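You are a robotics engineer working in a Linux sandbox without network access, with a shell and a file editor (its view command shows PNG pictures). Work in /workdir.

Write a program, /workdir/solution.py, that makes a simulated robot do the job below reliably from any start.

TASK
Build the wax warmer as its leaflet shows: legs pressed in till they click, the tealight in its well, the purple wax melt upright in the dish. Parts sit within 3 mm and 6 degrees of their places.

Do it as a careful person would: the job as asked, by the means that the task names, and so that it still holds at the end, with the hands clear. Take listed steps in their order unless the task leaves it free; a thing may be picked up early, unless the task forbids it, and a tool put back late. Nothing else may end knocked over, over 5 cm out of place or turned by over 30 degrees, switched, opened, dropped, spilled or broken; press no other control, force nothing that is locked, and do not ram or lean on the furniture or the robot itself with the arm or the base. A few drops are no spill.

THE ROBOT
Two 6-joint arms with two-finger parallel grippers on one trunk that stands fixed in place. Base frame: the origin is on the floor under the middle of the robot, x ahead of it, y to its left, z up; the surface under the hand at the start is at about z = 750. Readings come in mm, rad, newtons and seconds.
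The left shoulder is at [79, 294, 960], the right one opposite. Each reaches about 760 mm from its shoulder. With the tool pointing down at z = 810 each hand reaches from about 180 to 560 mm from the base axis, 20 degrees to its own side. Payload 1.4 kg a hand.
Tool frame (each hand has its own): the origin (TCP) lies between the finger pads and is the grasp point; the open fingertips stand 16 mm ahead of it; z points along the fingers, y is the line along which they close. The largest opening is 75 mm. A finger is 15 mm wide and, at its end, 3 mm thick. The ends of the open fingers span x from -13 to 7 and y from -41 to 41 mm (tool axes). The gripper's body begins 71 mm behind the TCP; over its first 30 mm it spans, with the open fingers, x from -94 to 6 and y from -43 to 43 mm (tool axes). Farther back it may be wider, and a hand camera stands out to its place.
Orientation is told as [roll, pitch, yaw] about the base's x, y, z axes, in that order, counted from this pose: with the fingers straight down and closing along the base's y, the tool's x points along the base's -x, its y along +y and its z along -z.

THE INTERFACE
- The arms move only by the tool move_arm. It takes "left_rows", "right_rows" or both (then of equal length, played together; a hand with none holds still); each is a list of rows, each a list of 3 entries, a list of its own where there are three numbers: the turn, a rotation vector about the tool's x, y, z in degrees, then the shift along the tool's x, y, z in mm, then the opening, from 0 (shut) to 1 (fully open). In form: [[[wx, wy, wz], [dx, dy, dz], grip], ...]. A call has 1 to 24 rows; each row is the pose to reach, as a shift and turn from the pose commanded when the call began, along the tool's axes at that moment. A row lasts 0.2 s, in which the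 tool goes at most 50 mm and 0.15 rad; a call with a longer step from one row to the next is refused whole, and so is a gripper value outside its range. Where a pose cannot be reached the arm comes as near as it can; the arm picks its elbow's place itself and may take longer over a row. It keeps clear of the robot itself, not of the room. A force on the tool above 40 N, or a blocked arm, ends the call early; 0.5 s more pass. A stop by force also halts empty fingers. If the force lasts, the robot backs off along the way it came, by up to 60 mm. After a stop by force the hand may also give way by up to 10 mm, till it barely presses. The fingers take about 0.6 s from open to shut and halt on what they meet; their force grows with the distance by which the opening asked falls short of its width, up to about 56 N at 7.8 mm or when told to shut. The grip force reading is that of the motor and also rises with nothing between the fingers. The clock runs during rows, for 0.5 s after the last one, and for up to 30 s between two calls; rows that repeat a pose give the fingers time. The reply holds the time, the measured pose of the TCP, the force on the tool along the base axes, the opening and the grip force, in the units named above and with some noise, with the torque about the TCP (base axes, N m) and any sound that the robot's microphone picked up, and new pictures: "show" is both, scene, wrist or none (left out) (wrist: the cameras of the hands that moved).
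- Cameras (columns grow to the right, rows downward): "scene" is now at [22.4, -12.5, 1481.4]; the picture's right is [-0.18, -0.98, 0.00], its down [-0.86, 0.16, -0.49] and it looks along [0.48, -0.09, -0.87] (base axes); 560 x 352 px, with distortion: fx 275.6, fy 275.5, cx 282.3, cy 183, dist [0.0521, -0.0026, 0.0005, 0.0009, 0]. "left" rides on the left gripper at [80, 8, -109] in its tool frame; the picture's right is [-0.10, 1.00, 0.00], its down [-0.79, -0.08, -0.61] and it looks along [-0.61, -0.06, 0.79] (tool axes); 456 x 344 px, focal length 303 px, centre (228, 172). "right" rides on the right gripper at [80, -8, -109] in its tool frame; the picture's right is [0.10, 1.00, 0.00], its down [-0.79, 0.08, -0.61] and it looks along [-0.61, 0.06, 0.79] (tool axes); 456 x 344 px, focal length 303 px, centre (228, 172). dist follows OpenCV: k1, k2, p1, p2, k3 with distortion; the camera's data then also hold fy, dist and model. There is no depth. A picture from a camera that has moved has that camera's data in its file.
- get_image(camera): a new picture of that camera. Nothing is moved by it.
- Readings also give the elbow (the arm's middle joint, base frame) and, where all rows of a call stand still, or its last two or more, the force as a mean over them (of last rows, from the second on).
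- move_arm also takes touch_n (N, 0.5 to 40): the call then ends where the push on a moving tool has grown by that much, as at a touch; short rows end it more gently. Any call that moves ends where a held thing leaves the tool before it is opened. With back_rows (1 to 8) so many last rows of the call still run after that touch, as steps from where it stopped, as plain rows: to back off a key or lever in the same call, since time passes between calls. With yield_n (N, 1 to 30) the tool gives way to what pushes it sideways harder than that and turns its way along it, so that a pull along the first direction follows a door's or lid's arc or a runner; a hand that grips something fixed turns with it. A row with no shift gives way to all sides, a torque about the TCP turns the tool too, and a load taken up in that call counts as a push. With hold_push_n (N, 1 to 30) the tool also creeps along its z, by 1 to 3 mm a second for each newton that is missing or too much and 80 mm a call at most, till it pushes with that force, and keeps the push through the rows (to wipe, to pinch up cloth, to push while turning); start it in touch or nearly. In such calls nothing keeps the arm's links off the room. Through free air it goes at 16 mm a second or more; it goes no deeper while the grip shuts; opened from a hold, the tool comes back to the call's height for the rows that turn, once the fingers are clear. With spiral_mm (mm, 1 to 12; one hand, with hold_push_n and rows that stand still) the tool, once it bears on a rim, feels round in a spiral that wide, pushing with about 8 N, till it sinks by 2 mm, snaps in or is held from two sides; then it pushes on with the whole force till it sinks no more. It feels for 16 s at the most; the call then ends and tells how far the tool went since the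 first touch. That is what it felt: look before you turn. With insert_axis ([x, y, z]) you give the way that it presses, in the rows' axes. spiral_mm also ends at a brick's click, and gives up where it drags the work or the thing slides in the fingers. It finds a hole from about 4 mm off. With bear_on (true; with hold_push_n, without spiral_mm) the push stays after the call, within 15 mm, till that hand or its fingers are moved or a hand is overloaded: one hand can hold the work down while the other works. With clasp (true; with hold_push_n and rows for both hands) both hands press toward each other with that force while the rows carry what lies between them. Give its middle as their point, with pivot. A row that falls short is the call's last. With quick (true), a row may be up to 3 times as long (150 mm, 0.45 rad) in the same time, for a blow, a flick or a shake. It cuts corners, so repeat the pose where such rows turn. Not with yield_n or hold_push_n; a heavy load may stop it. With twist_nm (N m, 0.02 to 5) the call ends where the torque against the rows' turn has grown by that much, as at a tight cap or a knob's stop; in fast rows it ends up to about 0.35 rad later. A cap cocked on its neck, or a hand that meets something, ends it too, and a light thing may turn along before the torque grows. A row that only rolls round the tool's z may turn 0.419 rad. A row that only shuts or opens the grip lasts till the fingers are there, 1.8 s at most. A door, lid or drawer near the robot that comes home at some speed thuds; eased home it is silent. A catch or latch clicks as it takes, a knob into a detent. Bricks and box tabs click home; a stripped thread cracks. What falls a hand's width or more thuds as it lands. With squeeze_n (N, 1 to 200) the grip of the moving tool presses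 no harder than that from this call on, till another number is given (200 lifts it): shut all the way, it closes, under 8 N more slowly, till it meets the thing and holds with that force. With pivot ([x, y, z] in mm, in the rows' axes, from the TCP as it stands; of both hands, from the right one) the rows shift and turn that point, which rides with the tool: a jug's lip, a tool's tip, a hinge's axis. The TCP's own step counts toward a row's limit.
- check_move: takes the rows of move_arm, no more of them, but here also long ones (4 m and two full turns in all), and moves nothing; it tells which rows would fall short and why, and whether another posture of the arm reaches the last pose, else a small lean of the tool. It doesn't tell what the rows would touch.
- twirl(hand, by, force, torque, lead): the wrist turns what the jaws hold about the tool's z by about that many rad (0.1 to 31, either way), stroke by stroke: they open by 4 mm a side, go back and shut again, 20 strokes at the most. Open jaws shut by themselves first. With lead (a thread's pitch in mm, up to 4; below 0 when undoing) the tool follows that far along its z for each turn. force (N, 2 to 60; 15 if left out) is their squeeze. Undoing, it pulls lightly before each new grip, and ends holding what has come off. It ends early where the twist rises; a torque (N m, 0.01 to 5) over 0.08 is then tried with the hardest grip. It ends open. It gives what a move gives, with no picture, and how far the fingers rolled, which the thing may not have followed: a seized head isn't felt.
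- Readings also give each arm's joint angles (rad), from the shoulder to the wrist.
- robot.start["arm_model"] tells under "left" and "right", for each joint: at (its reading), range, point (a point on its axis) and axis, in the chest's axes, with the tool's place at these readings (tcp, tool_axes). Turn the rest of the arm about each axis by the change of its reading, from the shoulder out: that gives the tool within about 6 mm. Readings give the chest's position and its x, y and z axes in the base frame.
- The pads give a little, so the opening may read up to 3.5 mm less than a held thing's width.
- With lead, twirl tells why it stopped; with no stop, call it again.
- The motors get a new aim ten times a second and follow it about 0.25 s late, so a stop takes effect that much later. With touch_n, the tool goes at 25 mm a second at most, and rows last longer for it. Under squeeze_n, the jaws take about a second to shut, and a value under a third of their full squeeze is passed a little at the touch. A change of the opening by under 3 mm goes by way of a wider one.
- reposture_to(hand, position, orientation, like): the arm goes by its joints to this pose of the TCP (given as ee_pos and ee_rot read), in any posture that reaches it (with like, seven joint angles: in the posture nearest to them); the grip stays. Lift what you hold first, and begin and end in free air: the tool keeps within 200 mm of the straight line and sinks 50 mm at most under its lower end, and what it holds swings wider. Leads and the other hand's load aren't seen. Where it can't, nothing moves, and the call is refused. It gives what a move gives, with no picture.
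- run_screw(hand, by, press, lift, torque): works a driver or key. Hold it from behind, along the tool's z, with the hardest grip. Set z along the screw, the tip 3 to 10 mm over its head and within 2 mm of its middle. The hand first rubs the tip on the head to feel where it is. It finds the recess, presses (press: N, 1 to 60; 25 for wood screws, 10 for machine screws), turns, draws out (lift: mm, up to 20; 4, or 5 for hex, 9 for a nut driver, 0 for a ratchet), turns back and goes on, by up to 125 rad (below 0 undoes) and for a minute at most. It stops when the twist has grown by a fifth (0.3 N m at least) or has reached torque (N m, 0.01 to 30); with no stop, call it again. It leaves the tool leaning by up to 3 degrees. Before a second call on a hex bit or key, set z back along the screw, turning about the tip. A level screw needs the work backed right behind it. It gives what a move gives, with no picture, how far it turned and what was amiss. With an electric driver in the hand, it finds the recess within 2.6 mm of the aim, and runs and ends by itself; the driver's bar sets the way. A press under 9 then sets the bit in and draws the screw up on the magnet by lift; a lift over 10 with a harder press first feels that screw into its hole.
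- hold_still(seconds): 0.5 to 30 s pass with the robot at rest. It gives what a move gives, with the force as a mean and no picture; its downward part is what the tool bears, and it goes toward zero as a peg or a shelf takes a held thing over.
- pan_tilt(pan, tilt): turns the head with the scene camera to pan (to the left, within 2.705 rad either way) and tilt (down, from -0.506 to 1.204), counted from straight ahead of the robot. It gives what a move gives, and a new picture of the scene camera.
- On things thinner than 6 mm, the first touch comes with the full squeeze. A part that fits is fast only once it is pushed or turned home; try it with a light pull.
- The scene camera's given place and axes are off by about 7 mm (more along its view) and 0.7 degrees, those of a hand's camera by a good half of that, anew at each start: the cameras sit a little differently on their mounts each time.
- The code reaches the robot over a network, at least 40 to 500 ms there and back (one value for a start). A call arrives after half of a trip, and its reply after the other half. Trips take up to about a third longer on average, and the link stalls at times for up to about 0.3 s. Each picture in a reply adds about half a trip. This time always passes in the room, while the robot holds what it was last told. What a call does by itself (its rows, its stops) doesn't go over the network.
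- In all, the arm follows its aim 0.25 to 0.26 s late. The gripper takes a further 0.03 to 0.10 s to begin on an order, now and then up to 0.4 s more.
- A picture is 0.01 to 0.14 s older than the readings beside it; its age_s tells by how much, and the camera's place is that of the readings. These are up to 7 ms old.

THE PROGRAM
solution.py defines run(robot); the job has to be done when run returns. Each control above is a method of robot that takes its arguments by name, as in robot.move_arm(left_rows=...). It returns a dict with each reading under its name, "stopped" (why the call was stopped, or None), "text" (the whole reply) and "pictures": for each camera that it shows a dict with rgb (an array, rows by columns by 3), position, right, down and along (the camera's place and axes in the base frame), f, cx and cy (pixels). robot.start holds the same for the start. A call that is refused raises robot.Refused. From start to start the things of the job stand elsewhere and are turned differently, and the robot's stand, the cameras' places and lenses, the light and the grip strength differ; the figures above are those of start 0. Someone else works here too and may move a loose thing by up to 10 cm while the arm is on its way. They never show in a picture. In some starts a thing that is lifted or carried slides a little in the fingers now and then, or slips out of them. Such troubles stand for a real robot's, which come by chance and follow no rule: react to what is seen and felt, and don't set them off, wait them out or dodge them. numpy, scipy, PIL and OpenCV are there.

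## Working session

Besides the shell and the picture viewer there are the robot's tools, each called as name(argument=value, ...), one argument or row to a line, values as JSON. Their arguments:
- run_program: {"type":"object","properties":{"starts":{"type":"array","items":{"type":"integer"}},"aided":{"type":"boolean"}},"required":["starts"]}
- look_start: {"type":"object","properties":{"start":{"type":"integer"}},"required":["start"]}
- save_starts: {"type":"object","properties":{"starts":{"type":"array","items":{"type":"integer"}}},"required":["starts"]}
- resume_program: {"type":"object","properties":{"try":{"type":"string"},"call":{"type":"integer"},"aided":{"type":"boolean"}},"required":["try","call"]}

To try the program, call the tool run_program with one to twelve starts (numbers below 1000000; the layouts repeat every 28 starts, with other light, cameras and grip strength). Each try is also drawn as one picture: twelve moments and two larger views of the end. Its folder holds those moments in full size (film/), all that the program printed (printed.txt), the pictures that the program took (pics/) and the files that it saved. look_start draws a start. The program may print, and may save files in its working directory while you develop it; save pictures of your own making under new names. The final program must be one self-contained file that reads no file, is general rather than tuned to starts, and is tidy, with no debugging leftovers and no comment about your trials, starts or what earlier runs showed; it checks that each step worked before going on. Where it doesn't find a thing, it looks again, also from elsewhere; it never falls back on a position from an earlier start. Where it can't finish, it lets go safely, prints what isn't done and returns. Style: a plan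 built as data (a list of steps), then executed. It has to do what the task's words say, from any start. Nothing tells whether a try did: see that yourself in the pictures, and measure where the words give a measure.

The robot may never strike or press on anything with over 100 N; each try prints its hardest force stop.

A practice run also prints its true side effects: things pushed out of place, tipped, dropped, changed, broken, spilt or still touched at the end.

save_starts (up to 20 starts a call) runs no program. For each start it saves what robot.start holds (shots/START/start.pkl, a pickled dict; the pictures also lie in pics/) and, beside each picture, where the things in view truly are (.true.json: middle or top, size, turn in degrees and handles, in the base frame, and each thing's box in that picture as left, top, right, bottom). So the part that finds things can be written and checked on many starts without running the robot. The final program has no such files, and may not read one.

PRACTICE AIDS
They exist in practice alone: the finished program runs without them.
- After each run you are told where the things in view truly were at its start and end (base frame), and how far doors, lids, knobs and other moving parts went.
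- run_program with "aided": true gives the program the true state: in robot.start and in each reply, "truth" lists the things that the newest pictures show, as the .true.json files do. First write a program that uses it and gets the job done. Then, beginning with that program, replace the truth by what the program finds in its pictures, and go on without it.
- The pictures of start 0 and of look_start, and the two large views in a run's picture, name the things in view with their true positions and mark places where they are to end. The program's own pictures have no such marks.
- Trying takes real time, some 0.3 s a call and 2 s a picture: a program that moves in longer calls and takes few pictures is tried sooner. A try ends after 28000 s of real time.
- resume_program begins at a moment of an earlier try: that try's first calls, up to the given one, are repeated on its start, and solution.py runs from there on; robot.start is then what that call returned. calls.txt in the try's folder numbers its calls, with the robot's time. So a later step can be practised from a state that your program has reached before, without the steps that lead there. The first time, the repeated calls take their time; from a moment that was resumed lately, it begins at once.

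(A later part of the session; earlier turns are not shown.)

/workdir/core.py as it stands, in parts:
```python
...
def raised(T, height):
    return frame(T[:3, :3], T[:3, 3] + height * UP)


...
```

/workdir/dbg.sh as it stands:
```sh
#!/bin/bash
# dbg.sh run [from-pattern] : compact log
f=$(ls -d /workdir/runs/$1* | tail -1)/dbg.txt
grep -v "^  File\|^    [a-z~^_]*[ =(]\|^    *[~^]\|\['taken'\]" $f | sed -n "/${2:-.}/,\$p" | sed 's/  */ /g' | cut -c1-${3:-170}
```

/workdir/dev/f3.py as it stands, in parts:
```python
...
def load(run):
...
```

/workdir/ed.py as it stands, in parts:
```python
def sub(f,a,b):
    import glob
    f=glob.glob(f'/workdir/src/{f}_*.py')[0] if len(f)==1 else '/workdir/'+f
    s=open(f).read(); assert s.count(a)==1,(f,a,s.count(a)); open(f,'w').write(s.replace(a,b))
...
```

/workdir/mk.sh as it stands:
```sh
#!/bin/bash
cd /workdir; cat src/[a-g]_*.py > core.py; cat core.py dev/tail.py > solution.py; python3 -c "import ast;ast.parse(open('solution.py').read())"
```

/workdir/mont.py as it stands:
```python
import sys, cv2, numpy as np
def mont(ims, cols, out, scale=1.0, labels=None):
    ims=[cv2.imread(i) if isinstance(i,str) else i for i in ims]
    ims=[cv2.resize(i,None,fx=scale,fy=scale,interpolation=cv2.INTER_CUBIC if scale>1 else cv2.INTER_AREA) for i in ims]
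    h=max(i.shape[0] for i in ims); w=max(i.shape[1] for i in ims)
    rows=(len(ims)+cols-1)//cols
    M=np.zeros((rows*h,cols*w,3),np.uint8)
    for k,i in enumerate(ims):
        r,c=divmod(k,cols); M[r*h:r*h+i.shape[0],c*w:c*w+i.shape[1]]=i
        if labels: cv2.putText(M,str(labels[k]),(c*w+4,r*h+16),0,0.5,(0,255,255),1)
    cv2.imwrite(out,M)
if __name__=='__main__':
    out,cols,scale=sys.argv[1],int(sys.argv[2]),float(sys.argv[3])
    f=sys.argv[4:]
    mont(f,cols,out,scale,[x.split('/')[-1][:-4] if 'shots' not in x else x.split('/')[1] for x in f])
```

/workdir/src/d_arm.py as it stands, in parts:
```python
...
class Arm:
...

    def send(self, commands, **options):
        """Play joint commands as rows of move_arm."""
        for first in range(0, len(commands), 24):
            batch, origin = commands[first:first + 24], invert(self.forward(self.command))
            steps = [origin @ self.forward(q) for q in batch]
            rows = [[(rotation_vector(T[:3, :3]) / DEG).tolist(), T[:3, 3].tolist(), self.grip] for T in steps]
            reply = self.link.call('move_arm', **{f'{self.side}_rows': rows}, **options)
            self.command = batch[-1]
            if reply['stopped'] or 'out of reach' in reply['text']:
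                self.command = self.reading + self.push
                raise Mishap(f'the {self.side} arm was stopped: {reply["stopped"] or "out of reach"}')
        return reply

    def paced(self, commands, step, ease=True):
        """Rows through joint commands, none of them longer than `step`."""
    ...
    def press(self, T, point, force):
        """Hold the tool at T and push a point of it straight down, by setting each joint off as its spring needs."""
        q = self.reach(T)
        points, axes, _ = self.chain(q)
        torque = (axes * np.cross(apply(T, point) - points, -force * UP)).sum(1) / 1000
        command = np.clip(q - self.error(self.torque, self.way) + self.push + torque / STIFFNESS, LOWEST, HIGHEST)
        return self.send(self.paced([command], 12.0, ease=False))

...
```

```bash
cd /workdir && cat src/f_plan.py
```

```text
# ---------------------------------------------------------------- choosing poses and ways

ANCHOR = np.array([0, 0, 10.0])                      # the point of the tool that goes on a part's axis
TIP_CORNERS = np.array([[6.3, 0, 16], [-8.3, 0, 16]])
Grasp = namedtuple('Grasp', 'arm hold heading')      # hand's pose on the part; hand's heading at the seat


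def heading_of(T):
    return np.arctan2(-T[0, 1], T[1, 1])


def hold_pose(grip, pitch, spin, side):
    """The pose of the tool in the axes of the part that it grips."""
    R = rz(spin) @ ry(pitch) @ TOOL_DOWN
    height = grip.tips - ((TIP_CORNERS - ANCHOR) @ R[2]).min()
    return frame(R, rz(spin) @ [0, side * grip.offset, height] - R @ ANCHOR)


def above(arm, T, height):
    """Joint angles with the tool that much higher, leaning forward where it must."""
    heading = arm.heading_to(T[:3, 3])
    for lean in np.arange(0, 50, 4) * DEG:
        R = rz(heading) @ ry(-lean) @ rz(-heading) @ T[:3, :3]
        q = arm.inverse(frame(R, T[:3, 3] + height * UP), 0.05)
        if q is not None:
            return q
    return None


def tucked(arm, q):
    return np.r_[q[0], arm.park[1:]]


def strain(q):
    """How awkward a posture is."""
    margin = min((q - LOWEST).min(), (HIGHEST - q).min())
    return 12 * abs(q[4] - np.pi / 2) + 5 * abs(q[5]) + 150 * max(0.2 - margin, 0)


class Room:
    """What one arm has to keep clear of, as believed now."""

    def __init__(self, arm, other, things, leaflet):
        self.arm, self.other = arm, other.spheres(other.joints(), other.width)[:2]
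        self.things = [(thing, invert(thing.pose())) for thing in things if thing is not arm.held]
        self.leaflet = leaflet.pose()[:3, 3] if leaflet.known else np.array([2000.0, 0, TABLE])
        self.load = np.zeros((0, 3))
        if arm.held:
            shape, turns = arm.held.shape, np.arange(10) * 2 * np.pi / 10
            self.load = apply(arm.held.relative(), [(shape.radius * np.cos(a), shape.radius * np.sin(a), z)
                                                    for a in turns for z in np.linspace(0, shape.height, 3)])

    def clearance(self, q, width, near=()):
        """The arm's least gap to anything. The fingertips may come close to the things in `near`."""
        centres, radii, tips = self.arm.spheres(q, width)
        if not near:
            centres = np.vstack([centres, apply(self.arm.forward(q), self.load)])
            radii, tips = np.r_[radii, np.zeros(len(self.load))], np.zeros(len(centres), bool)
        gaps = [(thing.shape.distance(apply(T, centres)) - radii)[~tips if thing in near else slice(None)].min()
                for thing, T in self.things]
        p = centres - self.leaflet
        table, wall = (p[:, 2] - radii)[~tips], 97 - p[:, 0] - radii
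        next_table = np.minimum(np.maximum(720 - p[:, 1], p[:, 2] - 180), easel(p - [-95, 985, 0])) - radii
        other = np.linalg.norm(centres[:, None] - self.other[0], axis=2) - radii[:, None] - self.other[1] - 15
        return min(*gaps, table.min(), wall.min(), next_table.min(), other.min())

    def route(self, goal):
        """The shortest of some ways to a posture that keeps clear of everything."""
        arm, start, width = self.arm, self.arm.joints(), max(self.arm.width, 10)
        ends = [(arm.forward(q)[:3, 3], self.clearance(q, width)) for q in (start, goal)]
        checked = {}

        def exits(q):
            lifts = [lift for lift in (above(arm, arm.forward(q), h) for h in (50, 110, 170)) if lift is not None]
            return [[]] + [[lift] for lift in lifts] + [[tucked(arm, q)]] + [[lift, tucked(arm, q)] for lift in lifts[1:2]]

        def spare(a, b):
            key = a.tobytes() + b.tobytes()
            if key not in checked:
                checked[key] = min(self.clearance(q, width) - min(30, *(
                    gap - 3 + 0.25 * np.linalg.norm(arm.forward(q)[:3, 3] - end) for end, gap in ends))
                    for q in np.linspace(a, b, int(abs(b - a).max() / 0.05) + 2))
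            return checked[key]

        routes = [[start, *out, *back[::-1], goal] for out, back in product(exits(start), exits(goal))]
        routes.sort(key=lambda route: np.linalg.norm(np.diff(route, axis=0) * [2, 2, 2, 1, 1, 0.5], axis=1).sum())
        best = (-np.inf, None)
        for route in routes:
            least = min(spare(a, b) for a, b in zip(route, route[1:]))
            if least > best[0]:
                best = (least, route)
            if least >= 0:
                break
        if best[0] < -15:
            raise Mishap(f'the {arm.side} arm has no free way')
        return best[1][1:]

    def hold_costs(self, shape, T, width, near, pitch, side):
        """For each spin of the hand about a part at T, what speaks against holding it so."""
        costs = np.full(36, np.inf)
        for i in range(36):
            hand = T @ hold_pose(shape.grip, pitch, i * 10 * DEG, side)
            q = self.arm.inverse(hand, 0.07)
            if q is None or abs(q[5]) > 1.5 or self.arm.inverse(raised(hand, 35), 0.04) is None:
                continue
            postures = [q] + [above(self.arm, hand, height) for height in (35, 85)]
            if all(posture is not None for posture in postures):
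                gap = min(self.clearance(posture, width, near) for posture in postures)
                if gap > 2:
                    costs[i] = strain(q) + 600 / min(gap, 25)
        return costs

    def vantage(self, target, heading, pitch, distance, solids=(), must_see=None):
        """A free posture near the wished one from which the hand's camera sees a point."""
        arm, mount = self.arm, self.arm.camera.relative()
        spot = lambda reach: apply(mount, unit(np.array([0, -0.23, 1])) * reach)
        choices = []
        for turn, tilt, further in product(np.arange(-90, 91, 10), (-20, -10, 0, 10, 20), (0, 40, 90, 150)):
            R = rz(heading + turn * DEG) @ ry(pitch + tilt * DEG) @ TOOL_DOWN
            T = frame(R, target - R @ spot(distance + further))
            q = arm.inverse(T, 0.08)
            if q is not None:
                choices.append((0.5 * abs(turn) + 0.8 * abs(tilt) + 0.25 * further + strain(q), q, T))
        best = (np.inf, None)
        for cost, q, T in sorted(choices, key=lambda choice: choice[0]):
            if cost < best[0]:
                gap = self.clearance(q, FULL_OPENING)
                if gap > 18:
                    cost += 1.5 * max(40 - gap, 0)
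                    if must_see is not None:
                        cost += 70 * hidden(apply(T, mount[:3, 3]), must_see, solids).mean()
                    best = min(best, (cost, q), key=lambda choice: choice[0])
        return best[1]
```

```bash
cd /workdir && cat src/g_job.py; cat dev/tail.py
```

```text
# ---------------------------------------------------------------- the job

# The part goes to `seat` in the support's axes, sinking `depth` from where it could first touch,
# and is pushed there with `push` newtons; one that `clicks` is then pressed home.
Step = namedtuple('Step', 'name part support seat depth push clicks', defaults=[False])

STANDING = np.array([0.002, 0.002, 0, 15, 15, 0.3])
ATTEMPTS = 5


class Job:
    def __init__(self, robot):
        self.belief = belief = Belief()
        self.link = Link(robot, belief)
        self.arms = self.link.arms
        self.head = Body(belief, None, None, np.eye(4), [0.01, 0.01, 0.01, 6, 6, 8])
        self.head_start = robot.start['head pan, tilt']
        self.leaflet, self.base, self.block, self.ring, self.dish, self.tealight, self.melt, self.rest = (
            Body(belief, shape) for shape in (LEAFLET, BASE, BLOCK, RING, DISH, TEALIGHT, MELT, REST))
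        self.legs = [Body(belief, LEG, self.block, frame(position=(0, y, 11)), [0.012, 0.012, 0, 1, 1, 0.4])
                     for y in (-50, 0, 50)]
        self.marked = [self.leaflet, self.base, self.block, self.ring, self.dish, self.tealight, self.melt]
        self.mounted = []

    def plan(self):
        return ([Step('tealight in its well', self.tealight, self.base, (0, 0, 17), 5, 3)]
                + [Step(f'leg {i + 1} pressed in', None, self.base, None, 11, 6, True) for i in range(3)]
                + [Step('ring on the legs', self.ring, self.base, (0, 0, 97), 12, 2),
                   Step('dish in the ring', self.dish, self.ring, (0, 0, 2), 6, 1.5),
                   Step('melt in the dish', self.melt, self.dish, (0, 0, 3.4), 23, 0)])

    def things(self):
        return [thing for thing in self.marked[1:] + self.legs + [self.leaflet, self.rest] if thing.known]

    def other(self, arm):
        return self.arms[1 - self.arms.index(arm)]

    def room(self, arm):
        return Room(arm, self.other(arm), self.things(), self.leaflet)

    # moving about

    def travel(self, arm, goal):
        if abs(goal - arm.joints()).max() > 0.06:
            arm.follow(self.room(arm).route(goal))

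    def park(self):
        for arm in sorted(self.arms, key=lambda arm: arm.held is not None):
            if abs(arm.park - arm.joints()).max() > 0.2:
                self.travel(arm, tucked(arm, arm.joints()))
                self.travel(arm, arm.park)

    # looking

    def picture(self, arm=None):
        name = arm.side if arm else 'scene'
        data = self.link.call('get_image', camera=name)['pictures'][name]
        if not arm:
            self.head.local = camera_pose(data)
        return Picture(data, arm.camera if arm else self.head, self.things() + self.arms)

    def look(self, arms, focus=()):
        """Correct the belief by the hands' pictures. Returns those things in `focus` that were seen."""
        seen = []
        self.link.call('hold_still', seconds=0.5)
        for arm in arms:
            picture = self.picture(arm)
            for thing in sorted(self.things(), key=lambda thing: thing not in focus):
                if thing.shape.edges and thing is not self.leaflet:
                    fits = picture.track(thing)
                    if fits is False and thing in focus and thing not in seen:
                        fits = self.find_nearby(picture, thing)
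                    if fits and thing in focus:
                        seen.append(thing)
        return seen

    def find_nearby(self, picture, thing):
        """Try whether a thing has shifted, on the table or in the fingers."""
        mean, cov = self.belief.mean.copy(), self.belief.cov.copy()
        if isinstance(thing.parent, Arm):
            thing.loosen([0.01, 0.15, 0.03, 5, 0.3, 6], thing.parent.pose())
        elif thing.parent is None:
            thing.loosen([0, 0, 0.3 * (thing in (self.base, self.ring, self.block)), 10, 10, 0])
        else:
            thing.loosen([0.1, 0.1, 0, 4, 4, 4])
        if picture.track(thing):
            return True
        self.belief.mean, self.belief.cov = mean, cov
        return False

    def views(self):
        """Pictures of the table: straight ahead first, then from elsewhere."""
        yield self.picture()
        pan, tilt = self.head_start
        for turn, nod in ((0.35, 0.1), (-0.35, 0.1), (0, -0.15)):
            self.link.call('pan_tilt', pan=pan + turn, tilt=min(tilt + nod, 1.2))
            self.head.loosen([0.003, 0.003, 0.003, 1, 1, 1])
            yield self.picture()
        self.link.call('pan_tilt', pan=pan, tilt=tilt)
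        for arm, swing in product(self.arms, (0.0, 0.5)):
            self.travel(arm, np.r_[swing, arm.park[1:]])
            yield self.picture(arm)
            self.park()

    def survey(self, needed):
        """Find the loose things on the table, or see that they are still where they were."""
        self.park()
        missing = [thing for thing in self.marked if thing.parent is None]
        for picture in self.views():
            missing = [thing for thing in missing if not self.locate(picture, thing)]
            if not any(thing in missing for thing in needed):
                return
        raise Mishap('cannot find the ' + ', the '.join(t.shape.name for t in needed if t in missing))

    def locate(self, picture, thing):
        if thing.known and (thing is self.leaflet or picture.fit(thing)):
            return True
        if not (self.leaflet.known or thing is self.leaflet):
            return False
        score, T = picture.search(thing.shape.mark, self.leaflet if self.leaflet.known else None)
        if score < 0.4:
            return False
        moved = not thing.known or np.linalg.norm((T - thing.pose())[:2, 3]) > 10
        if moved:
            sigma = STANDING.copy()
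            if thing in (self.base, self.ring):
                sigma[2] = 1.0
            elif thing in (self.block, self.leaflet):
                sigma[2] = 0.06
            if thing.known:
                T = T @ frame(rz(wrap(yaw_of(thing.pose()) - yaw_of(T), np.pi if thing is self.block else 2 * np.pi)
                                 * (thing is not self.block)))
            if thing is self.ring:
                T, sigma[5] = raised(T, 14), 5 if thing.known else 0.5
                self.rest.put(None, raised(T, -14), np.zeros(6))
            thing.put(None, T, sigma)
            picture.solids = self.things() + self.arms
            picture.track(thing, search=False)
        return True

    def calibrate(self):
        """Learn each arm's errors from its own fingers and from views of the base."""
        for arm in self.arms:
            target = apply(self.base.pose(), 15 * UP)
            for turn, pitch, distance in ((0, -15, 300), (30, -35, 260), (-30, -20, 240)):
                q = self.room(arm).vantage(target, arm.heading_to(target) + turn * DEG, pitch * DEG, distance)
                if q is not None:
                    self.travel(arm, q)
                    if not self.look([arm], [self.base]):
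                        raise Mishap('the base is not where it was')
            self.park()

    def inspect(self, thing):
        """Look at a thing with three holes from close by until it is known how they lie."""
        target = apply(thing.pose(), thing.shape.height * UP)
        arms = sorted(self.arms, key=lambda arm: abs(np.linalg.norm(target - arm.shoulder) - 420))
        for arm, distance in product(arms, (220, 190)):
            if thing.spin_known():
                return
            q = self.room(arm).vantage(target, arm.heading_to(target), -12 * DEG, distance)
            if q is not None:
                self.travel(arm, q)
                seen = self.look([arm], [thing])
                self.park()
                if not seen:
                    raise Mishap(f'the {thing.shape.name} is not where it was')
        if not thing.spin_known():
            raise Mishap(f'cannot see the holes of the {thing.shape.name}')

    # one step

    def complete(self, step):
        """Fill in which leg goes next and into which hole: the nearest leg into the farthest free hole."""
        if step.part is not None:
            return step
        away = lambda point: np.linalg.norm(point - [0, 0, TABLE])
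        taken = [leg.relative()[:2, 3] for leg in self.legs if leg in self.mounted]
        holes = [(*hole, 11) for hole in HOLES if all(np.linalg.norm(at - hole) > 20 for at in taken)]
        leg = min((leg for leg in self.legs if leg not in self.mounted), key=lambda leg: away(leg.pose()[:3, 3]))
        return step._replace(part=leg, seat=max(holes, key=lambda hole: away(apply(self.base.pose(), hole))))

    def seat_pose(self, step):
        """Where the part belongs: upright as the base is, over its place on the support."""
        return frame(self.base.pose()[:3, :3], apply(step.support.pose(), step.seat))

    def choose_grasp(self, step):
        part, grip, best = step.part, step.part.shape.grip, (np.inf, None)
        start, seat = part.pose(), self.seat_pose(step)
        period = 12 if part is self.ring else 1
        for arm in self.arms:
            room = self.room(arm)
            for pitch, side in product(np.arange(-15, -61, -5), (1, -1) if grip.offset else (1,)):
                extra = 0.7 * abs(pitch + 24) + 1.5 * max(-pitch - 35, 0)
                if extra + 48 > best[0]:
                    continue
                picks = room.hold_costs(part.shape, start, grip.opening, (part, self.rest) if grip.offset else (part,),
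                                        pitch * DEG, side)
                if np.isinf(picks).all():
                    continue
                places = room.hold_costs(part.shape, seat, grip.width + 12, (part, step.support), pitch * DEG, side)
                costs = picks[:, None] + places + extra
                costs[np.subtract.outer(np.arange(36), np.arange(36)) % period > 0] = np.inf
                i, j = np.unravel_index(costs.argmin(), costs.shape)
                if costs[i, j] < best[0]:
                    best = (costs[i, j], Grasp(arm, hold_pose(grip, pitch * DEG, i * 10 * DEG, side),
                                               yaw_of(seat) + j * 10 * DEG))
        if best[1] is None:
            raise Mishap(f'no hand can bring the {part.shape.name} to its place')
        return best[1]

    def pick(self, part, grasp):
        arm, grip, planned = grasp.arm, part.shape.grip, part.pose()
        hand = lambda: part.pose() @ grasp.hold

        def check():
            if not self.look([arm], [part]) or np.linalg.norm((part.pose() - planned)[:3, 3]) > 15:
                raise Mishap(f'the {part.shape.name} is not where it was')

        arm.set_opening(grip.opening)
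        self.travel(arm, above(arm, hand(), 85))
        check()
        arm.glide(raised(hand(), 33), 20)
        check()
        arm.settle(raised(hand(), 20), ANCHOR, 1.0)
        check()
        arm.glide(hand(), 6.0, free=False)
        check()
        arm.set_opening(0, squeeze_n=grip.squeeze)
        if not grip.width - 6 < arm.width < grip.width + 3:
            raise Mishap(f'the fingers missed the {part.shape.name}')
        self.take_hold(arm, part)
        arm.glide(raised(arm.pose(), 32))
        self.check_hold(arm)

    def take_hold(self, arm, part):
        """The part now rides with the hand, centred and squared by the fingers."""
        part.attach(arm)
        T, grip = part.relative(), part.shape.grip
        anchor = apply(invert(T), ANCHOR)
        R = rx(np.arctan2(T[1, 2], T[2, 2]) if T[2, 2] > 0 else np.arctan2(-T[1, 2], -T[2, 2])) @ T[:3, :3]
        point = apply(T, anchor[2] * UP)
        point[1] = np.sign(point[1]) * grip.offset
        part.put(arm, frame(R, point - R @ (anchor[2] * UP)), np.zeros(6))
        part.loosen([0.03 if grip.offset else 0.008, 0.025, 0.03 if grip.offset else 0.0, 1.2, 0.5, 1.2], arm.pose())
        arm.held = part
        self.belief.fade(arm.drift, 0.8, DRIFT)

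    def check_hold(self, arm):
        if arm.width < arm.held.shape.grip.width - 7:
            raise Mishap(f'the {arm.held.shape.name} slipped out of the fingers')

    def place(self, step, grasp):
        arm, part, watcher = grasp.arm, step.part, self.other(grasp.arm)
        period = 120 * DEG if part is self.ring else 1e-9
        foot = lambda: part.relative()[:3, 3]

        def hand(gap):
            seat, held = self.seat_pose(step), invert(part.relative())
            spin = grasp.heading - heading_of(seat @ held)
            return raised(seat @ frame(rz(spin - wrap(spin, period))) @ held, gap)

        def check():
            self.check_hold(arm)
            part.loosen([0.002, 0.01, 0.003, 0.5, 0.05, 0.6], arm.pose())
            seen = self.look([watcher, arm], [self.base, part])
            if self.base not in seen:
                raise Mishap('the base is not where it was')
            if part not in seen:
                raise Mishap(f'cannot see the {part.shape.name} in the hand')

        self.travel(arm, above(arm, hand(0), step.depth + 25))
        self.watch(watcher, arm, self.seat_pose(step), part.shape)
        check()
        off = lambda: (part.pose() - self.seat_pose(step))[:3, 3]
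        for attempt in range(4):
            arm.glide(hand(step.depth + 10))
            for _ in range(3):
                arm.settle(hand(step.depth + 3), foot())
                check()
                if np.linalg.norm(off()[:2]) < 0.8:
                    break
            level = raised(arm.pose(), -off()[2])
            arm.glide(raised(level, step.depth - 5 if step.clicks else -1), 3.0, free=False)
            arm.press(raised(level, max(off()[2] - 3, -1)), foot(), step.push)
            if step.clicks and off()[2] < step.depth - 1.2:
                for force in (10, 15, 20, 25, 30):
                    if 'click' in arm.press(raised(level, max(off()[2] - 2, 0)), foot(), force)['text']:
                        break
            arm.press(raised(level, off()[2] - 1), foot(), 0)
            check()
            if off()[2] < 2.2:
                break
        else:
            raise Mishap(f'the {part.shape.name} does not go into its place')
        self.release(arm, step.support)

    def watch(self, watcher, arm, seat, shape):
        """Bring the free hand's camera to where it sees the seat from the side."""
        target = apply(seat, 12 * UP)
        across = heading_of(arm.pose()) - watcher.sign * 75 * DEG
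        must_see = apply(seat, [(0, 0, z) for z in (shape.height if shape.height < 30 else 14, 28, 40)])
        solids = [thing for thing in self.things() if thing is not arm.held]
        q = self.room(watcher).vantage(target, across, -20 * DEG, 245, solids, must_see)
        if q is not None:
            watcher.set_opening(FULL_OPENING)
            self.travel(watcher, q)

    def release(self, arm, support):
        part, arm.held = arm.held, None
        part.attach(support)
        arm.set_opening(min(part.shape.grip.width + (8 if part is self.melt else 14), FULL_OPENING))
        top = apply(part.pose(), part.shape.height * UP)[2]
        arm.glide(raised(arm.pose(), 14), 6.0)
        arm.follow([above(arm, arm.pose(), top + 40 - arm.pose()[2, 3])], 15.0)

    def verify(self, step, arm):
        part = step.part
        part.loosen([0.03, 0.03, 0, 1.0, 1.0, 1.0])
        if not self.look([self.other(arm), arm], [part]):
            raise Mishap(f'cannot see the {part.shape.name} in its place')
        off = invert(self.seat_pose(step)) @ part.pose()
        if np.linalg.norm(off[:3, 3]) > 2.5 or tilt_of(off) > 5 * DEG:
            raise Mishap(f'the {part.shape.name} does not sit in its place')

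    def mount(self, step):
        self.survey([self.base] + [step.part] * (step.part is not None and step.part.parent is None))
        self.inspect(self.base)
        if step.part is self.ring:
            self.inspect(self.ring)
        step = self.complete(step)
        grasp = self.choose_grasp(step)
        self.pick(step.part, grasp)
        self.place(step, grasp)
        self.verify(step, grasp.arm)
        self.mounted.append(step.part)

    def prepare(self):
        for arm in self.arms:
            Picture(self.link.robot.start['pictures'][arm.side], arm.camera, []).fit(arm)
        self.survey(self.marked)
        self.calibrate()

    def build(self):
        self.prepare()
        for step in self.plan():
            self.mount(step)
        self.park()


def run(robot):
    Job(robot).build()


# ======== development hooks (not part of the final program)
import pickle, time, traceback, zlib
DBG = []; REC = []; DRAW = {}
def say(*a): DBG.append(' '.join(str(x) for x in a))
np.set_printoptions(suppress=True, precision=1, linewidth=200)
class Spy:
    def __init__(s, robot): s.r = robot; s.start = robot.start; s.Refused = robot.Refused; REC.append(('start', None, robot.start))
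    def __getattr__(s, name):
        def f(**kw):
            try: r = getattr(s.r, name)(**kw)
            except s.r.Refused as e:
                REC.append((name, kw, str(e))); say('REFUSED', name, e); raise
            REC.append((name, kw, r))
            extra = [x for x in r['text'].split('\n') if x and not x.startswith(('left_', 'right_', 'chest', 'head', 'time', 'left joints', 'right joints', 'picture', 'truth'))]
            if name == 'move_arm':
                side = 'left' if 'left_rows' in kw else 'right'
                say(f'  #{len(REC)-1} {side[0]} n{len(kw[side+"_rows"])} p', np.array(r[side+'_ee_pos']), 'F', np.round(r[side+'_force']).astype(int), 'w', r[side+'_gripper_width'], r['stopped'] or '', extra or '')
            elif extra and extra != ['taken']: say('  #', len(REC)-1, name, extra)
            return r
        return f
JOB = [None]; STEP = [None]
def relto(job, th):
    T = invert(job.base.pose()) @ th.pose()
    return f'{T[:3,3]} tilt {tilt_of(T)/DEG:.1f}'
def hook(cls, name, before=None, after=None):
    old = getattr(cls, name)
    def new(self, *a, **k):
        c = before(self, *a, **k) if before else None
        r = old(self, *a, **k)
        if after: after(self, r, c, *a, **k)
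        return r
    setattr(cls, name, new)
def nm(b): return b.side if isinstance(b, Arm) else b.shape.name
def _pic(self, r, c, *a, **k):
    self.n = len(REC)-1; self.name = a[1].parent.side[0] if a[1].parent else 's'; self.log = []; self.marks = []
    DBG.append(Note(self)); 
class Note:
    def __init__(s, p): s.n, s.name, s.log, s.marks = p.n, p.name, p.log, p.marks
    def __str__(s): return f'  pic #{s.n} {s.name} ' + ' '.join(s.log)
hook(Picture, '__init__', after=_pic)
def _fit0(self, body, *a, **k):
    o = self.outline(body); return body.pose(), o.pixels, (invert(self.camera.pose()) @ body.pose())
def _fit(self, r, c, body, *a, **k):
    if r is None: return
    o = self.outline(body); off, found = self.find_edges(o, o.pixels, 2) if len(o.pixels) else (np.zeros(0), np.zeros(0, bool))
    good = found & (abs(off) < 1.1); sure = o.sure; d = np.linalg.norm((invert(self.camera.pose()) @ body.pose() - c[2])[:3, 3])
    if not r or not FOCUS or body in FOCUS: self.log.append(f'{nm(body)[:5]}{"" if r else "!"}({len(off)} {100*good[sure].mean() if sure.any() else 0:.0f} d{d:.1f})'); self.marks.append((o.pixels, good, r))
hook(Picture, 'fit', _fit0, _fit)
Picture.__str__ = Note.__str__
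hook(Picture, 'search', after=lambda self, r, c, mark, *a: self.log.append(f'[{mark.colour} {r[0]:.2f}]'))
for _n in ('survey', 'calibrate', 'inspect', 'pick', 'place', 'watch', 'release', 'verify'):
    hook(Job, _n, lambda self, *a, _n=_n, **k: say(_n, f'cpu {time.process_time():.0f}'))
def _look(self, r, c, arms, focus=()):
    for th in focus:
        if th is not self.base and th.known:
            st = STEP[0]
            if th.parent is None or th.parent is self.block: continue
            o = invert(self.seat_pose(st)) @ th.pose()
            say('  =', 'off', (th.pose() - self.seat_pose(st))[:3, 3], 'tilt %.1f' % (tilt_of(o)/DEG), *(('yaw %.1f' % wrap(yaw_of(o)/DEG, 120),) if th is self.ring else ()), *(('in hand', th.relative()[:3, 3], '%.1f' % (np.arctan2(th.relative()[0, 2], -th.relative()[2, 2])/DEG)) if isinstance(th.parent, Arm) else ()))
FOCUS = []
hook(Job, 'look', lambda self, arms, focus=(): FOCUS.__setitem__(slice(None), focus), after=lambda *a, **k: (FOCUS.clear(), _look(*a, **k)))
hook(Job, 'choose_grasp', lambda self, step: STEP.__setitem__(0, step), after=lambda self, g, c, step: say('GRASP', step.name, g.arm.side, 'pitch', round(np.arccos(-g.hold[2, 2])/DEG), 'head', round(heading_of(step.part.pose() @ g.hold)/DEG), '->', round(wrap(g.heading)/DEG), f'cpu {time.process_time():.0f}'))
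hook(Job, '__init__', lambda self, *a: JOB.__setitem__(0, self))
_mi = Mishap.__init__
def _m(self, *a): say('MISHAP', *a); _mi(self, *a)
Mishap.__init__ = _m
_run = run
def finish():
    job = JOB[0]
    if job:
        for th in job.things(): say('END', nm(th), th.pose()[:3, 3], round(yaw_of(th.pose())/DEG), 'tilt %.1f' % (tilt_of(th.pose())/DEG))
    open('dbg.txt', 'w').write('\n'.join(str(x) for x in DBG) + '\n')
def run(robot):
    try: _run(Spy(robot))
    except Exception:
        say(traceback.format_exc()); print(traceback.format_exc()[-90:])
    finish()
    for name, kw, r in REC:
        if isinstance(r, dict):
            for c in r['pictures'].values():
                if not isinstance(c['rgb'], bytes): c['rgb'] = cv2.imencode('.png', np.ascontiguousarray(c['rgb']))[1].tobytes()
    pickle.dump((REC, [(n.n, n.name, n.marks) for n in DBG if isinstance(n, Note)]), open('rec.pkl', 'wb'))
```

```bash
cd /workdir && cat show.py ed.py dev/truth.py; ls dev runs; python3 - <<'E'
import pickle
R,N=pickle.load(open('runs/015_start0/rec.pkl','rb'))
for i in (128,129,130):
    print(R[i][1]); print(R[i][2]['text'][:1500]); print({k:v for k,v in R[i][2].items() if k not in('text','pictures','truth') and not k.startswith(('left','right'))})
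E
```

```text
# usage: show.py run scale cols n1 n2 ... [raw]   draws the fitted points on recorded pictures
import sys,pickle,glob,cv2,numpy as np
from mont import mont
run=sorted(glob.glob(f'/workdir/runs/{sys.argv[1]}*'))[-1]; k=float(sys.argv[2]); cols=int(sys.argv[3])
REC,NOTES=pickle.load(open(run+'/rec.pkl','rb')); ims=[]; raw='raw' in sys.argv; lab=[]
for a in sys.argv[4:]:
    if a=='raw': continue
    n,*crop=a.split(':'); n=int(n); r=REC[n][2]; c=list(r['pictures'].values())[0]
    im=cv2.imdecode(np.frombuffer(c['rgb'],np.uint8),1)[...,::-1].copy()
    if 'dist' in c:
        K=np.array([[c['f'],0,c['cx']],[0,c['fy'],c['cy']],[0,0,1]]); im=cv2.undistort(im,K,np.array(c['dist']))
    im=cv2.resize(im,None,fx=k,fy=k,interpolation=cv2.INTER_CUBIC)
    for m,name,marks in NOTES:
        if m==n and not raw:
            for px,good,ok in marks:
                for p,g in zip(px,good): cv2.circle(im,tuple((p*k).astype(int)),1,((0,255,0) if g else (0,0,255)) if ok else (255,0,255),-1)
    if crop: x0,y0,x1,y1=[int(int(v)*k) for v in crop[0].split(',')]; im=im[y0:y1,x0:x1]
    elif 'dist' not in c: im=im[:int(275*k)]
    ims.append(im); lab.append(n)
mont(ims,cols,'/workdir/v/a.png',1,lab)
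def sub(f,a,b):
    import glob
    f=glob.glob(f'/workdir/src/{f}_*.py')[0] if len(f)==1 else '/workdir/'+f
    s=open(f).read(); assert s.count(a)==1,(f,a,s.count(a)); open(f,'w').write(s.replace(a,b))
def span(f,a,b,new):
    """replace from the start of a up to the start of b"""
    import glob
    f=glob.glob(f'/workdir/src/{f}_*.py')[0] if len(f)==1 else '/workdir/'+f
    s=open(f).read(); assert s.count(a)==1,(f,a,s.count(a)); i=s.index(a); j=s.index(b,i+len(a)) if b else len(s)
    open(f,'w').write(s[:i]+new+s[j:])
import json,glob
def layout(n):
    out=[]
    for f in sorted(glob.glob(f'/workdir/shots/{n%28}/pics/*.true.json')):
        d=json.load(open(f)); d=d if isinstance(d,list) else d.get('things',d)
        for t in d:
            if not any(o['name']==t['name'] and o['centre']==t['centre'] for o in out): out.append(t)
    return out
dev:
ana.py
e1.py
e2.py
e3.py
e4.py
e5.py
e6.py
f1.py
f2.py
f3.py
f4.py
f5.py
f6.py
fit0.py
fits.pkl
fits2.pkl
g1.py
g2.py
g3.py
k0.py
kin.py
lib0.py
lib1.py
r1.py
t1.py
tail.py
truth.py
x1.py
x1a.py

runs:
002_start1
004_start0
005_start0
005_start2
006_start0
006_start14
006_start2
006_start8
007_start14
008_start14
009_start0
010_start29
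010_start31
010_start33
010_start34
010_start37
010_start39
010_start40
010_start44
010_start45
011_start0
012_start0
013_start0
014_start0
015_start0
{'right_rows': [[[0.5415083941281534, 1.4812439855041926, -0.5432402839367679], [10.035006174869977, -2.935571467455894, 4.940535274883018], 0.0], [[1.087258022322826, 2.9721660220740933, -1.0809930434946478], [20.140953202721903, -6.003534002295414, 9.64831495753856], 0.0], [[1.6374390601200501, 4.472909330309264, -1.6131970727054636], [30.312723244198992, -9.202452669864503, 14.119062200086773], 0.0]]}
time_s: 246.7
left_ee_pos: [517.9, 118.3, 906.5]
left_ee_rot: [-0.018, -0.513, -1.19]
left_force: [0.3, 1.2, 0.2]
left_moment: [0.03, 0.02, 0.0]
left_gripper_width: 74.9
left_finger_force: 0.0
left_joint angles: [0.305, 0.705, 0.0, 1.178, 0.93, 1.169, -0.822]
left_elbow: [240.8, 242.0, 1161.3]
right_ee_pos: [564.3, -29.1, 818.3]
right_ee_rot: [0.039, -0.665, -0.107]
right_force: [1.2, 1.8, 6.7]
right_moment: [-0.01, -0.07, -0.01]
right_gripper_width: 10.8
right_finger_force: 56.0
right_joint angles: [0.557, 0.941, 0.0, 1.18, 0.445, 1.927, 0.543]
right_elbow: [259.4, -177.6, 1115.6]
right joints allow a turn about the tool's z of: [1.396, -1.571]
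chest position: [-0.1, 0.0, 960.0]
chest axes: [[1.0, 0.0, 0.0001], [0.0, 1.0, 0.0], [-0.0001, 0.0, 1.0]]
head pan, tilt: [-0.182, 1.063]
{'stopped': None, 'time_s': 246.7, 'chest position': [-0.1, 0.0, 960.0], 'chest axes': [[1.0, 0.0, 0.0001], [0.0, 1.0, 0.0], [-0.0001, 0.0, 1.0]], 'head pan, tilt': [-0.182, 1.063]}
{'right_rows': [[[0.5095828166984064, 1.3896336791574038, -0.4846912485046596], [8.592930799901524, -2.6636502043842967, 3.856424635114024], 0.0], [[1.0233005232647747, 2.7889236450649295, -0.9649025067830437], [17.23601629431448, -5.4234347540557195, 7.528575306485152], 0.0], [[1.5413289719638643, 4.198038740905143, -1.4405774329438787], [25.92562831735472, -8.278296518100689, 11.01324605202035], 0.0], [[2.063849986724492, 5.617153068402827, -1.9116566515157778], [34.658037632797345, -11.227108159183999, 14.30724379093374], 0.0]]}
time_s: 248.2
left_ee_pos: [517.9, 118.4, 906.5]
left_ee_rot: [-0.018, -0.513, -1.19]
left_force: [0.6, 0.3, -0.6]
left_moment: [-0.01, 0.01, 0.01]
left_gripper_width: 74.9
left_finger_force: 0.1
left_joint angles: [0.305, 0.705, 0.0, 1.178, 0.93, 1.169, -0.822]
left_elbow: [240.8, 242.0, 1161.3]
right_ee_pos: [563.3, -30.4, 814.6]
right_ee_rot: [0.03, -0.656, -0.1]
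right_force: [-1.3, 0.6, 18.7]
right_moment: [-0.03, 0.03, -0.02]
right_gripper_width: 10.8
right_finger_force: 55.8
right_joint angles: [0.555, 0.949, 0.0, 1.178, 0.45, 1.925, 0.541]
right_elbow: [257.7, -175.0, 1116.7]
right joints allow a turn about the tool's z of: [1.396, -2.618]
chest position: [-0.3, 0.0, 960.0]
chest axes: [[1.0, 0.0, 0.0004], [0.0, 1.0, 0.0], [-0.0004, 0.0, 1.0]]
head pan, tilt: [-0.182, 1.063]
heard: snap
{'stopped': None, 'time_s': 248.2, 'chest position': [-0.3, 0.0, 960.0], 'chest axes': [[1.0, 0.0, 0.0004], [0.0, 1.0, 0.0], [-0.0004, 0.0, 1.0]], 'head pan, tilt': [-0.182, 1.063], 'heard': 'snap'}
{'right_rows': [[[0.5157852263168202, 1.4001228107000954, -0.4566926102356807], [8.024670658276477, -2.58799872221509, 3.417742675678028], 0.0], [[1.0360229156508125, 2.8108642298585256, -0.9089994733755092], [16.094220293036642, -5.260229496873393, 6.660268397038351], 0.0], [[1.5603914967193762, 4.231043200965637, -1.3564210713793943], [24.197301712024228, -8.012909869591525, 9.721497913474934], 0.0], [[2.08650857500235, 5.653905889388301, -1.7967739854770435], [32.29087924664702, -10.830789989152336, 12.585320108845337], 0.0]]}
time_s: 250.1
left_ee_pos: [518.0, 118.7, 906.3]
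left_ee_rot: [-0.017, -0.512, -1.188]
left_force: [0.9, -0.6, -0.7]
left_moment: [-0.04, -0.01, 0.01]
left_gripper_width: 74.9
left_finger_force: 0.1
left_joint angles: [0.305, 0.705, 0.0, 1.178, 0.93, 1.169, -0.822]
left_elbow: [240.8, 242.0, 1161.3]
right_ee_pos: [566.2, -29.1, 819.1]
right_ee_rot: [0.033, -0.674, -0.105]
right_force: [0.4, -0.1, -0.5]
right_moment: [-0.04, 0.06, -0.08]
right_gripper_width: 10.8
right_finger_force: 55.8
right_joint angles: [0.559, 0.944, 0.0, 1.175, 0.443, 1.937, 0.541]
right_elbow: [257.1, -178.5, 1119.2]
right joints allow a turn about the tool's z of: [1.396, -0.698]
chest position: [-0.0, 0.0, 960.0]
chest axes: [[1.0, 0.0, 0.0], [0.0, 1.0, 0.0], [0.0, 0.0, 1.0]]
head pan, tilt: [-0.182, 1.063]
stops so far: 1
stopped in row 4 (right hand): the arm was blocked; the commanded pose is now the measured one
{'stopped': 'stopped in row 4 (right hand): the arm was blocked; the commanded pose is now the measured one', 'time_s': 250.1, 'chest position': [-0.0, 0.0, 960.0], 'chest axes': [[1.0, 0.0, 0.0], [0.0, 1.0, 0.0], [0.0, 0.0, 1.0]], 'head pan, tilt': [-0.182, 1.063], 'stops so far': 1, 'stopped in row 4 (right hand)': 'the arm was blocked; the commanded pose is now the measured one'}
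```

```bash
cd /workdir && python3 - <<'E'
from ed import *
sub('d', """            if reply['stopped'] or 'out of reach' in reply['text']:
                self.command = self.reading + self.push
                raise Mishap""", """            if reply['stopped'] or 'out of reach' in reply['text']:
                self.command = self.reading + self.push
                if blocking and 'blocked' in reply['text']:
                    return reply
                raise Mishap""")
sub('d', "def send(self, commands, **options):", "def send(self, commands, blocking=False, **options):")
sub('d', "return self.send(self.paced([command], 12.0, ease=False))", "return self.send(self.paced([command], 12.0, ease=False), blocking=True)")
sub('g', """                for force in (10, 15, 20, 25, 30):
                    if 'click' in arm.press(raised(level, max(off()[2] - 2, 0)), foot(), force)['text']:
                        break
            arm.press(raised(level, off()[2] - 1), foot(), 0)""", """                for force in (9, 12, 15, 18, 22, 26, 30):
                    reply = arm.press(raised(level, max(off()[2] - 2, 0)), foot(), force)
                    if 'heard' in reply or reply['stopped']:
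                        break
            arm.press(raised(level, max(off()[2], 0) - 1), foot(), 0)""")
E
./mk.sh
```

```text
(no output)
```

run_program(
  starts=[0],
  aided=true,
)

```text
start 0: the program ran to its end; ended at 94 s after 38 calls; force stops 0; side effects: none; picture: runs/016_start0/film.png
truly, at the start (base frame, mm): warmer base middle [543.0, 8.0, 761.0], turned -145.0 degrees; beeswax tealight middle [374.0, -13.0, 758.0], turned 112.0 degrees; dish ring middle [370.0, 161.0, 768.0], turned -54.0 degrees; warmer dish middle [356.0, -364.0, 763.0], turned -20.0 degrees; wax melt middle [328.0, -123.0, 762.0], turned -17.0 degrees; warmer leg middle [520.0, 250.0, 810.0], turned 82.0 degrees; warmer leg middle [514.0, 201.0, 810.0], turned 82.0 degrees; warmer leg middle [507.0, 151.0, 810.0], turned 82.0 degrees; ring rest middle [370.0, 161.0, 757.0], turned -74.0 degrees; leg block middle [514.0, 201.0, 761.0], turned -98.0 degrees; wax warmer leaflet middle [523.0, -305.0, 883.0], turned -90.0 degrees
truly, at the end (base frame, mm): warmer base middle [543.0, 8.0, 761.0], turned -145.0 degrees; beeswax tealight middle [452.0, -15.0, 758.0], turned 122.0 degrees; dish ring middle [370.0, 161.0, 768.0], turned -54.0 degrees; warmer dish middle [356.0, -364.0, 763.0], turned -20.0 degrees; wax melt middle [328.0, -123.0, 762.0], turned -17.0 degrees; warmer leg middle [514.0, 201.0, 810.0], turned 82.0 degrees; ring rest middle [370.0, 161.0, 757.0], turned -74.0 degrees; wax warmer leaflet middle [523.0, -305.0, 883.0], turned -90.0 degrees; mould tube middle [262.0, -777.0, 809.0], turned 90.0 degrees; mould tube middle [318.0, -777.0, 809.0], turned 90.0 degrees; mould tube middle [262.0, -833.0, 809.0], turned 90.0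 degrees; mould tube middle [318.0, -833.0, 809.0], turned 90.0 degrees; tube block middle [290.0, -805.0, 761.0], turned -90.0 degrees; thumb nut middle [170.0, -830.0, 758.0], turned 90.0 degrees
art.shape.name} is not where it was')
<run_path>.Mishap: the tealight is not where it was
```

```bash
cd /workdir && ./dbg.sh 016 | head -60; cat runs/016_start0/printed.txt | tail -5; ls runs/016_start0
```

```text
 pic #0 l left(106 98 d7.8)
 pic #0 r right(102 100 d3.6)
survey cpu 0
 #1 l n6 p [ 308.3 220.1 1057.9] F [ 1 -1 1] w 74.9 
 #2 l n17 p [ 186.9 524. 1058.7] F [-1 -1 0] w 74.9 
 #3 r n10 p [ 250.6 -123. 1058.9] F [0 0 1] w 75.3 
 #4 r n22 p [ 187.3 -525.5 1059.7] F [0 1 1] w 75.3 
 pic #5 s [white 0.60] leafl(34 100 d7.9) [green 0.97] base(37 100 d4.3) base(80 100 d0.9) [wood 0.87] leg b(12 100 d4.0) [black 0.90] ring(51 100 d0.4) [white 1.00] dish
calibrate cpu 5
 #6 l n24 p [490.4 158.9 965.5] F [-1 0 -1] w 74.9 
 #7 l n6 p [460.6 53.5 913.9] F [-1 1 0] w 74.9 
 pic #9 l base(137 99 d16.0)
 #10 l n8 p [429.2 18.5 845.4] F [ 1 -1 1] w 74.9 
 pic #12 l base(143 98 d2.6)
 #13 l n13 p [506.8 73.4 856.6] F [ 1 -1 1] w 74.9 
 pic #15 l base(144 97 d1.8) dish!(35 57 d0.0)
 #16 l n12 p [ 294.3 187.8 1055.6] F [1 0 0] w 74.9 
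 #17 l n18 p [ 184. 524.8 1054.4] F [ 0 -1 0] w 74.9 
 #18 r n24 p [ 455.6 13.9 1078.2] F [ 2 1 -1] w 75.3 
 #19 r n8 p [455.8 15.3 910.2] F [2 2 1] w 75.3 
 pic #21 r base(136 100 d14.7)
 #22 r n15 p [398. -99. 891.9] F [0 0 1] w 75.3 
 pic #24 r base(131 98 d3.6) ring!(52 80 d0.0)
 #25 r n19 p [481.5 11.6 853.4] F [0 1 1] w 75.3 
 pic #27 r base(143 98 d0.8)
 #28 r n17 p [ 265.2 -139.7 1056.6] F [1 1 1] w 75.3 
 #29 r n21 p [ 191.2 -523.5 1055.6] F [0 0 0] w 75.3 
survey cpu 12
 pic #30 s base(80 100 d0.8) leg b(12 92 d0.4) ring(51 100 d0.2) dish(38 100 d0.3) teali(16 100 d0.3) melt(15 100 d0.1)
inspect cpu 13
GRASP tealight in its well left pitch 30 head -40 -> -25 cpu 14
pick cpu 14
 #31 l n2 p [ 184.3 525.2 1054.9] F [ 0 -1 0] w 65.8 
 #32 l n24 p [376.6 -18.3 954.7] F [1 0 1] w 65.8 
 #33 l n5 p [372.7 -14.7 854.7] F [ 1 -1 1] w 65.8 
 pic #35 l teali(23 100 d1.1)
 #36 l n4 p [370.3 -12.6 805.3] F [ 1 0 -1] w 65.8 
 pic #38 l teali!(68 0 d0.0) teali!(68 0 d0.0)
MISHAP the tealight is not where it was
Traceback (most recent call last):
<run_path>.Mishap: the tealight is not where it was

END base [546.2 5. 749.8] -25 tilt 0.0
END leg block [517.7 197.9 750.2] -8 tilt 0.0
END ring [373.1 159.5 764. ] 0 tilt 0.0
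END dish [ 354.3 -366.4 750. ] 0 tilt 0.0
END tealight [375.9 -15.3 750. ] 0 tilt 0.0
END melt [ 329.2 -124.7 749.9] 0 tilt 0.0
END leg [510.9 148.7 761.5] -8 tilt 0.2
END leg [517.9 198.1 761.3] -8 tilt 0.1
END leg [525. 247.6 761.3] -8 tilt 0.1
END leaflet [ 524.5 -306.7 750. ] -1 tilt 0.0
END ring rest [361. 163. 750.] 0 tilt 0.0
art.shape.name} is not where it was')
<run_path>.Mishap: the tealight is not where it was

calls.txt
dbg.txt
film
film.png
pics
printed.txt
rec.pkl
solution.py
```

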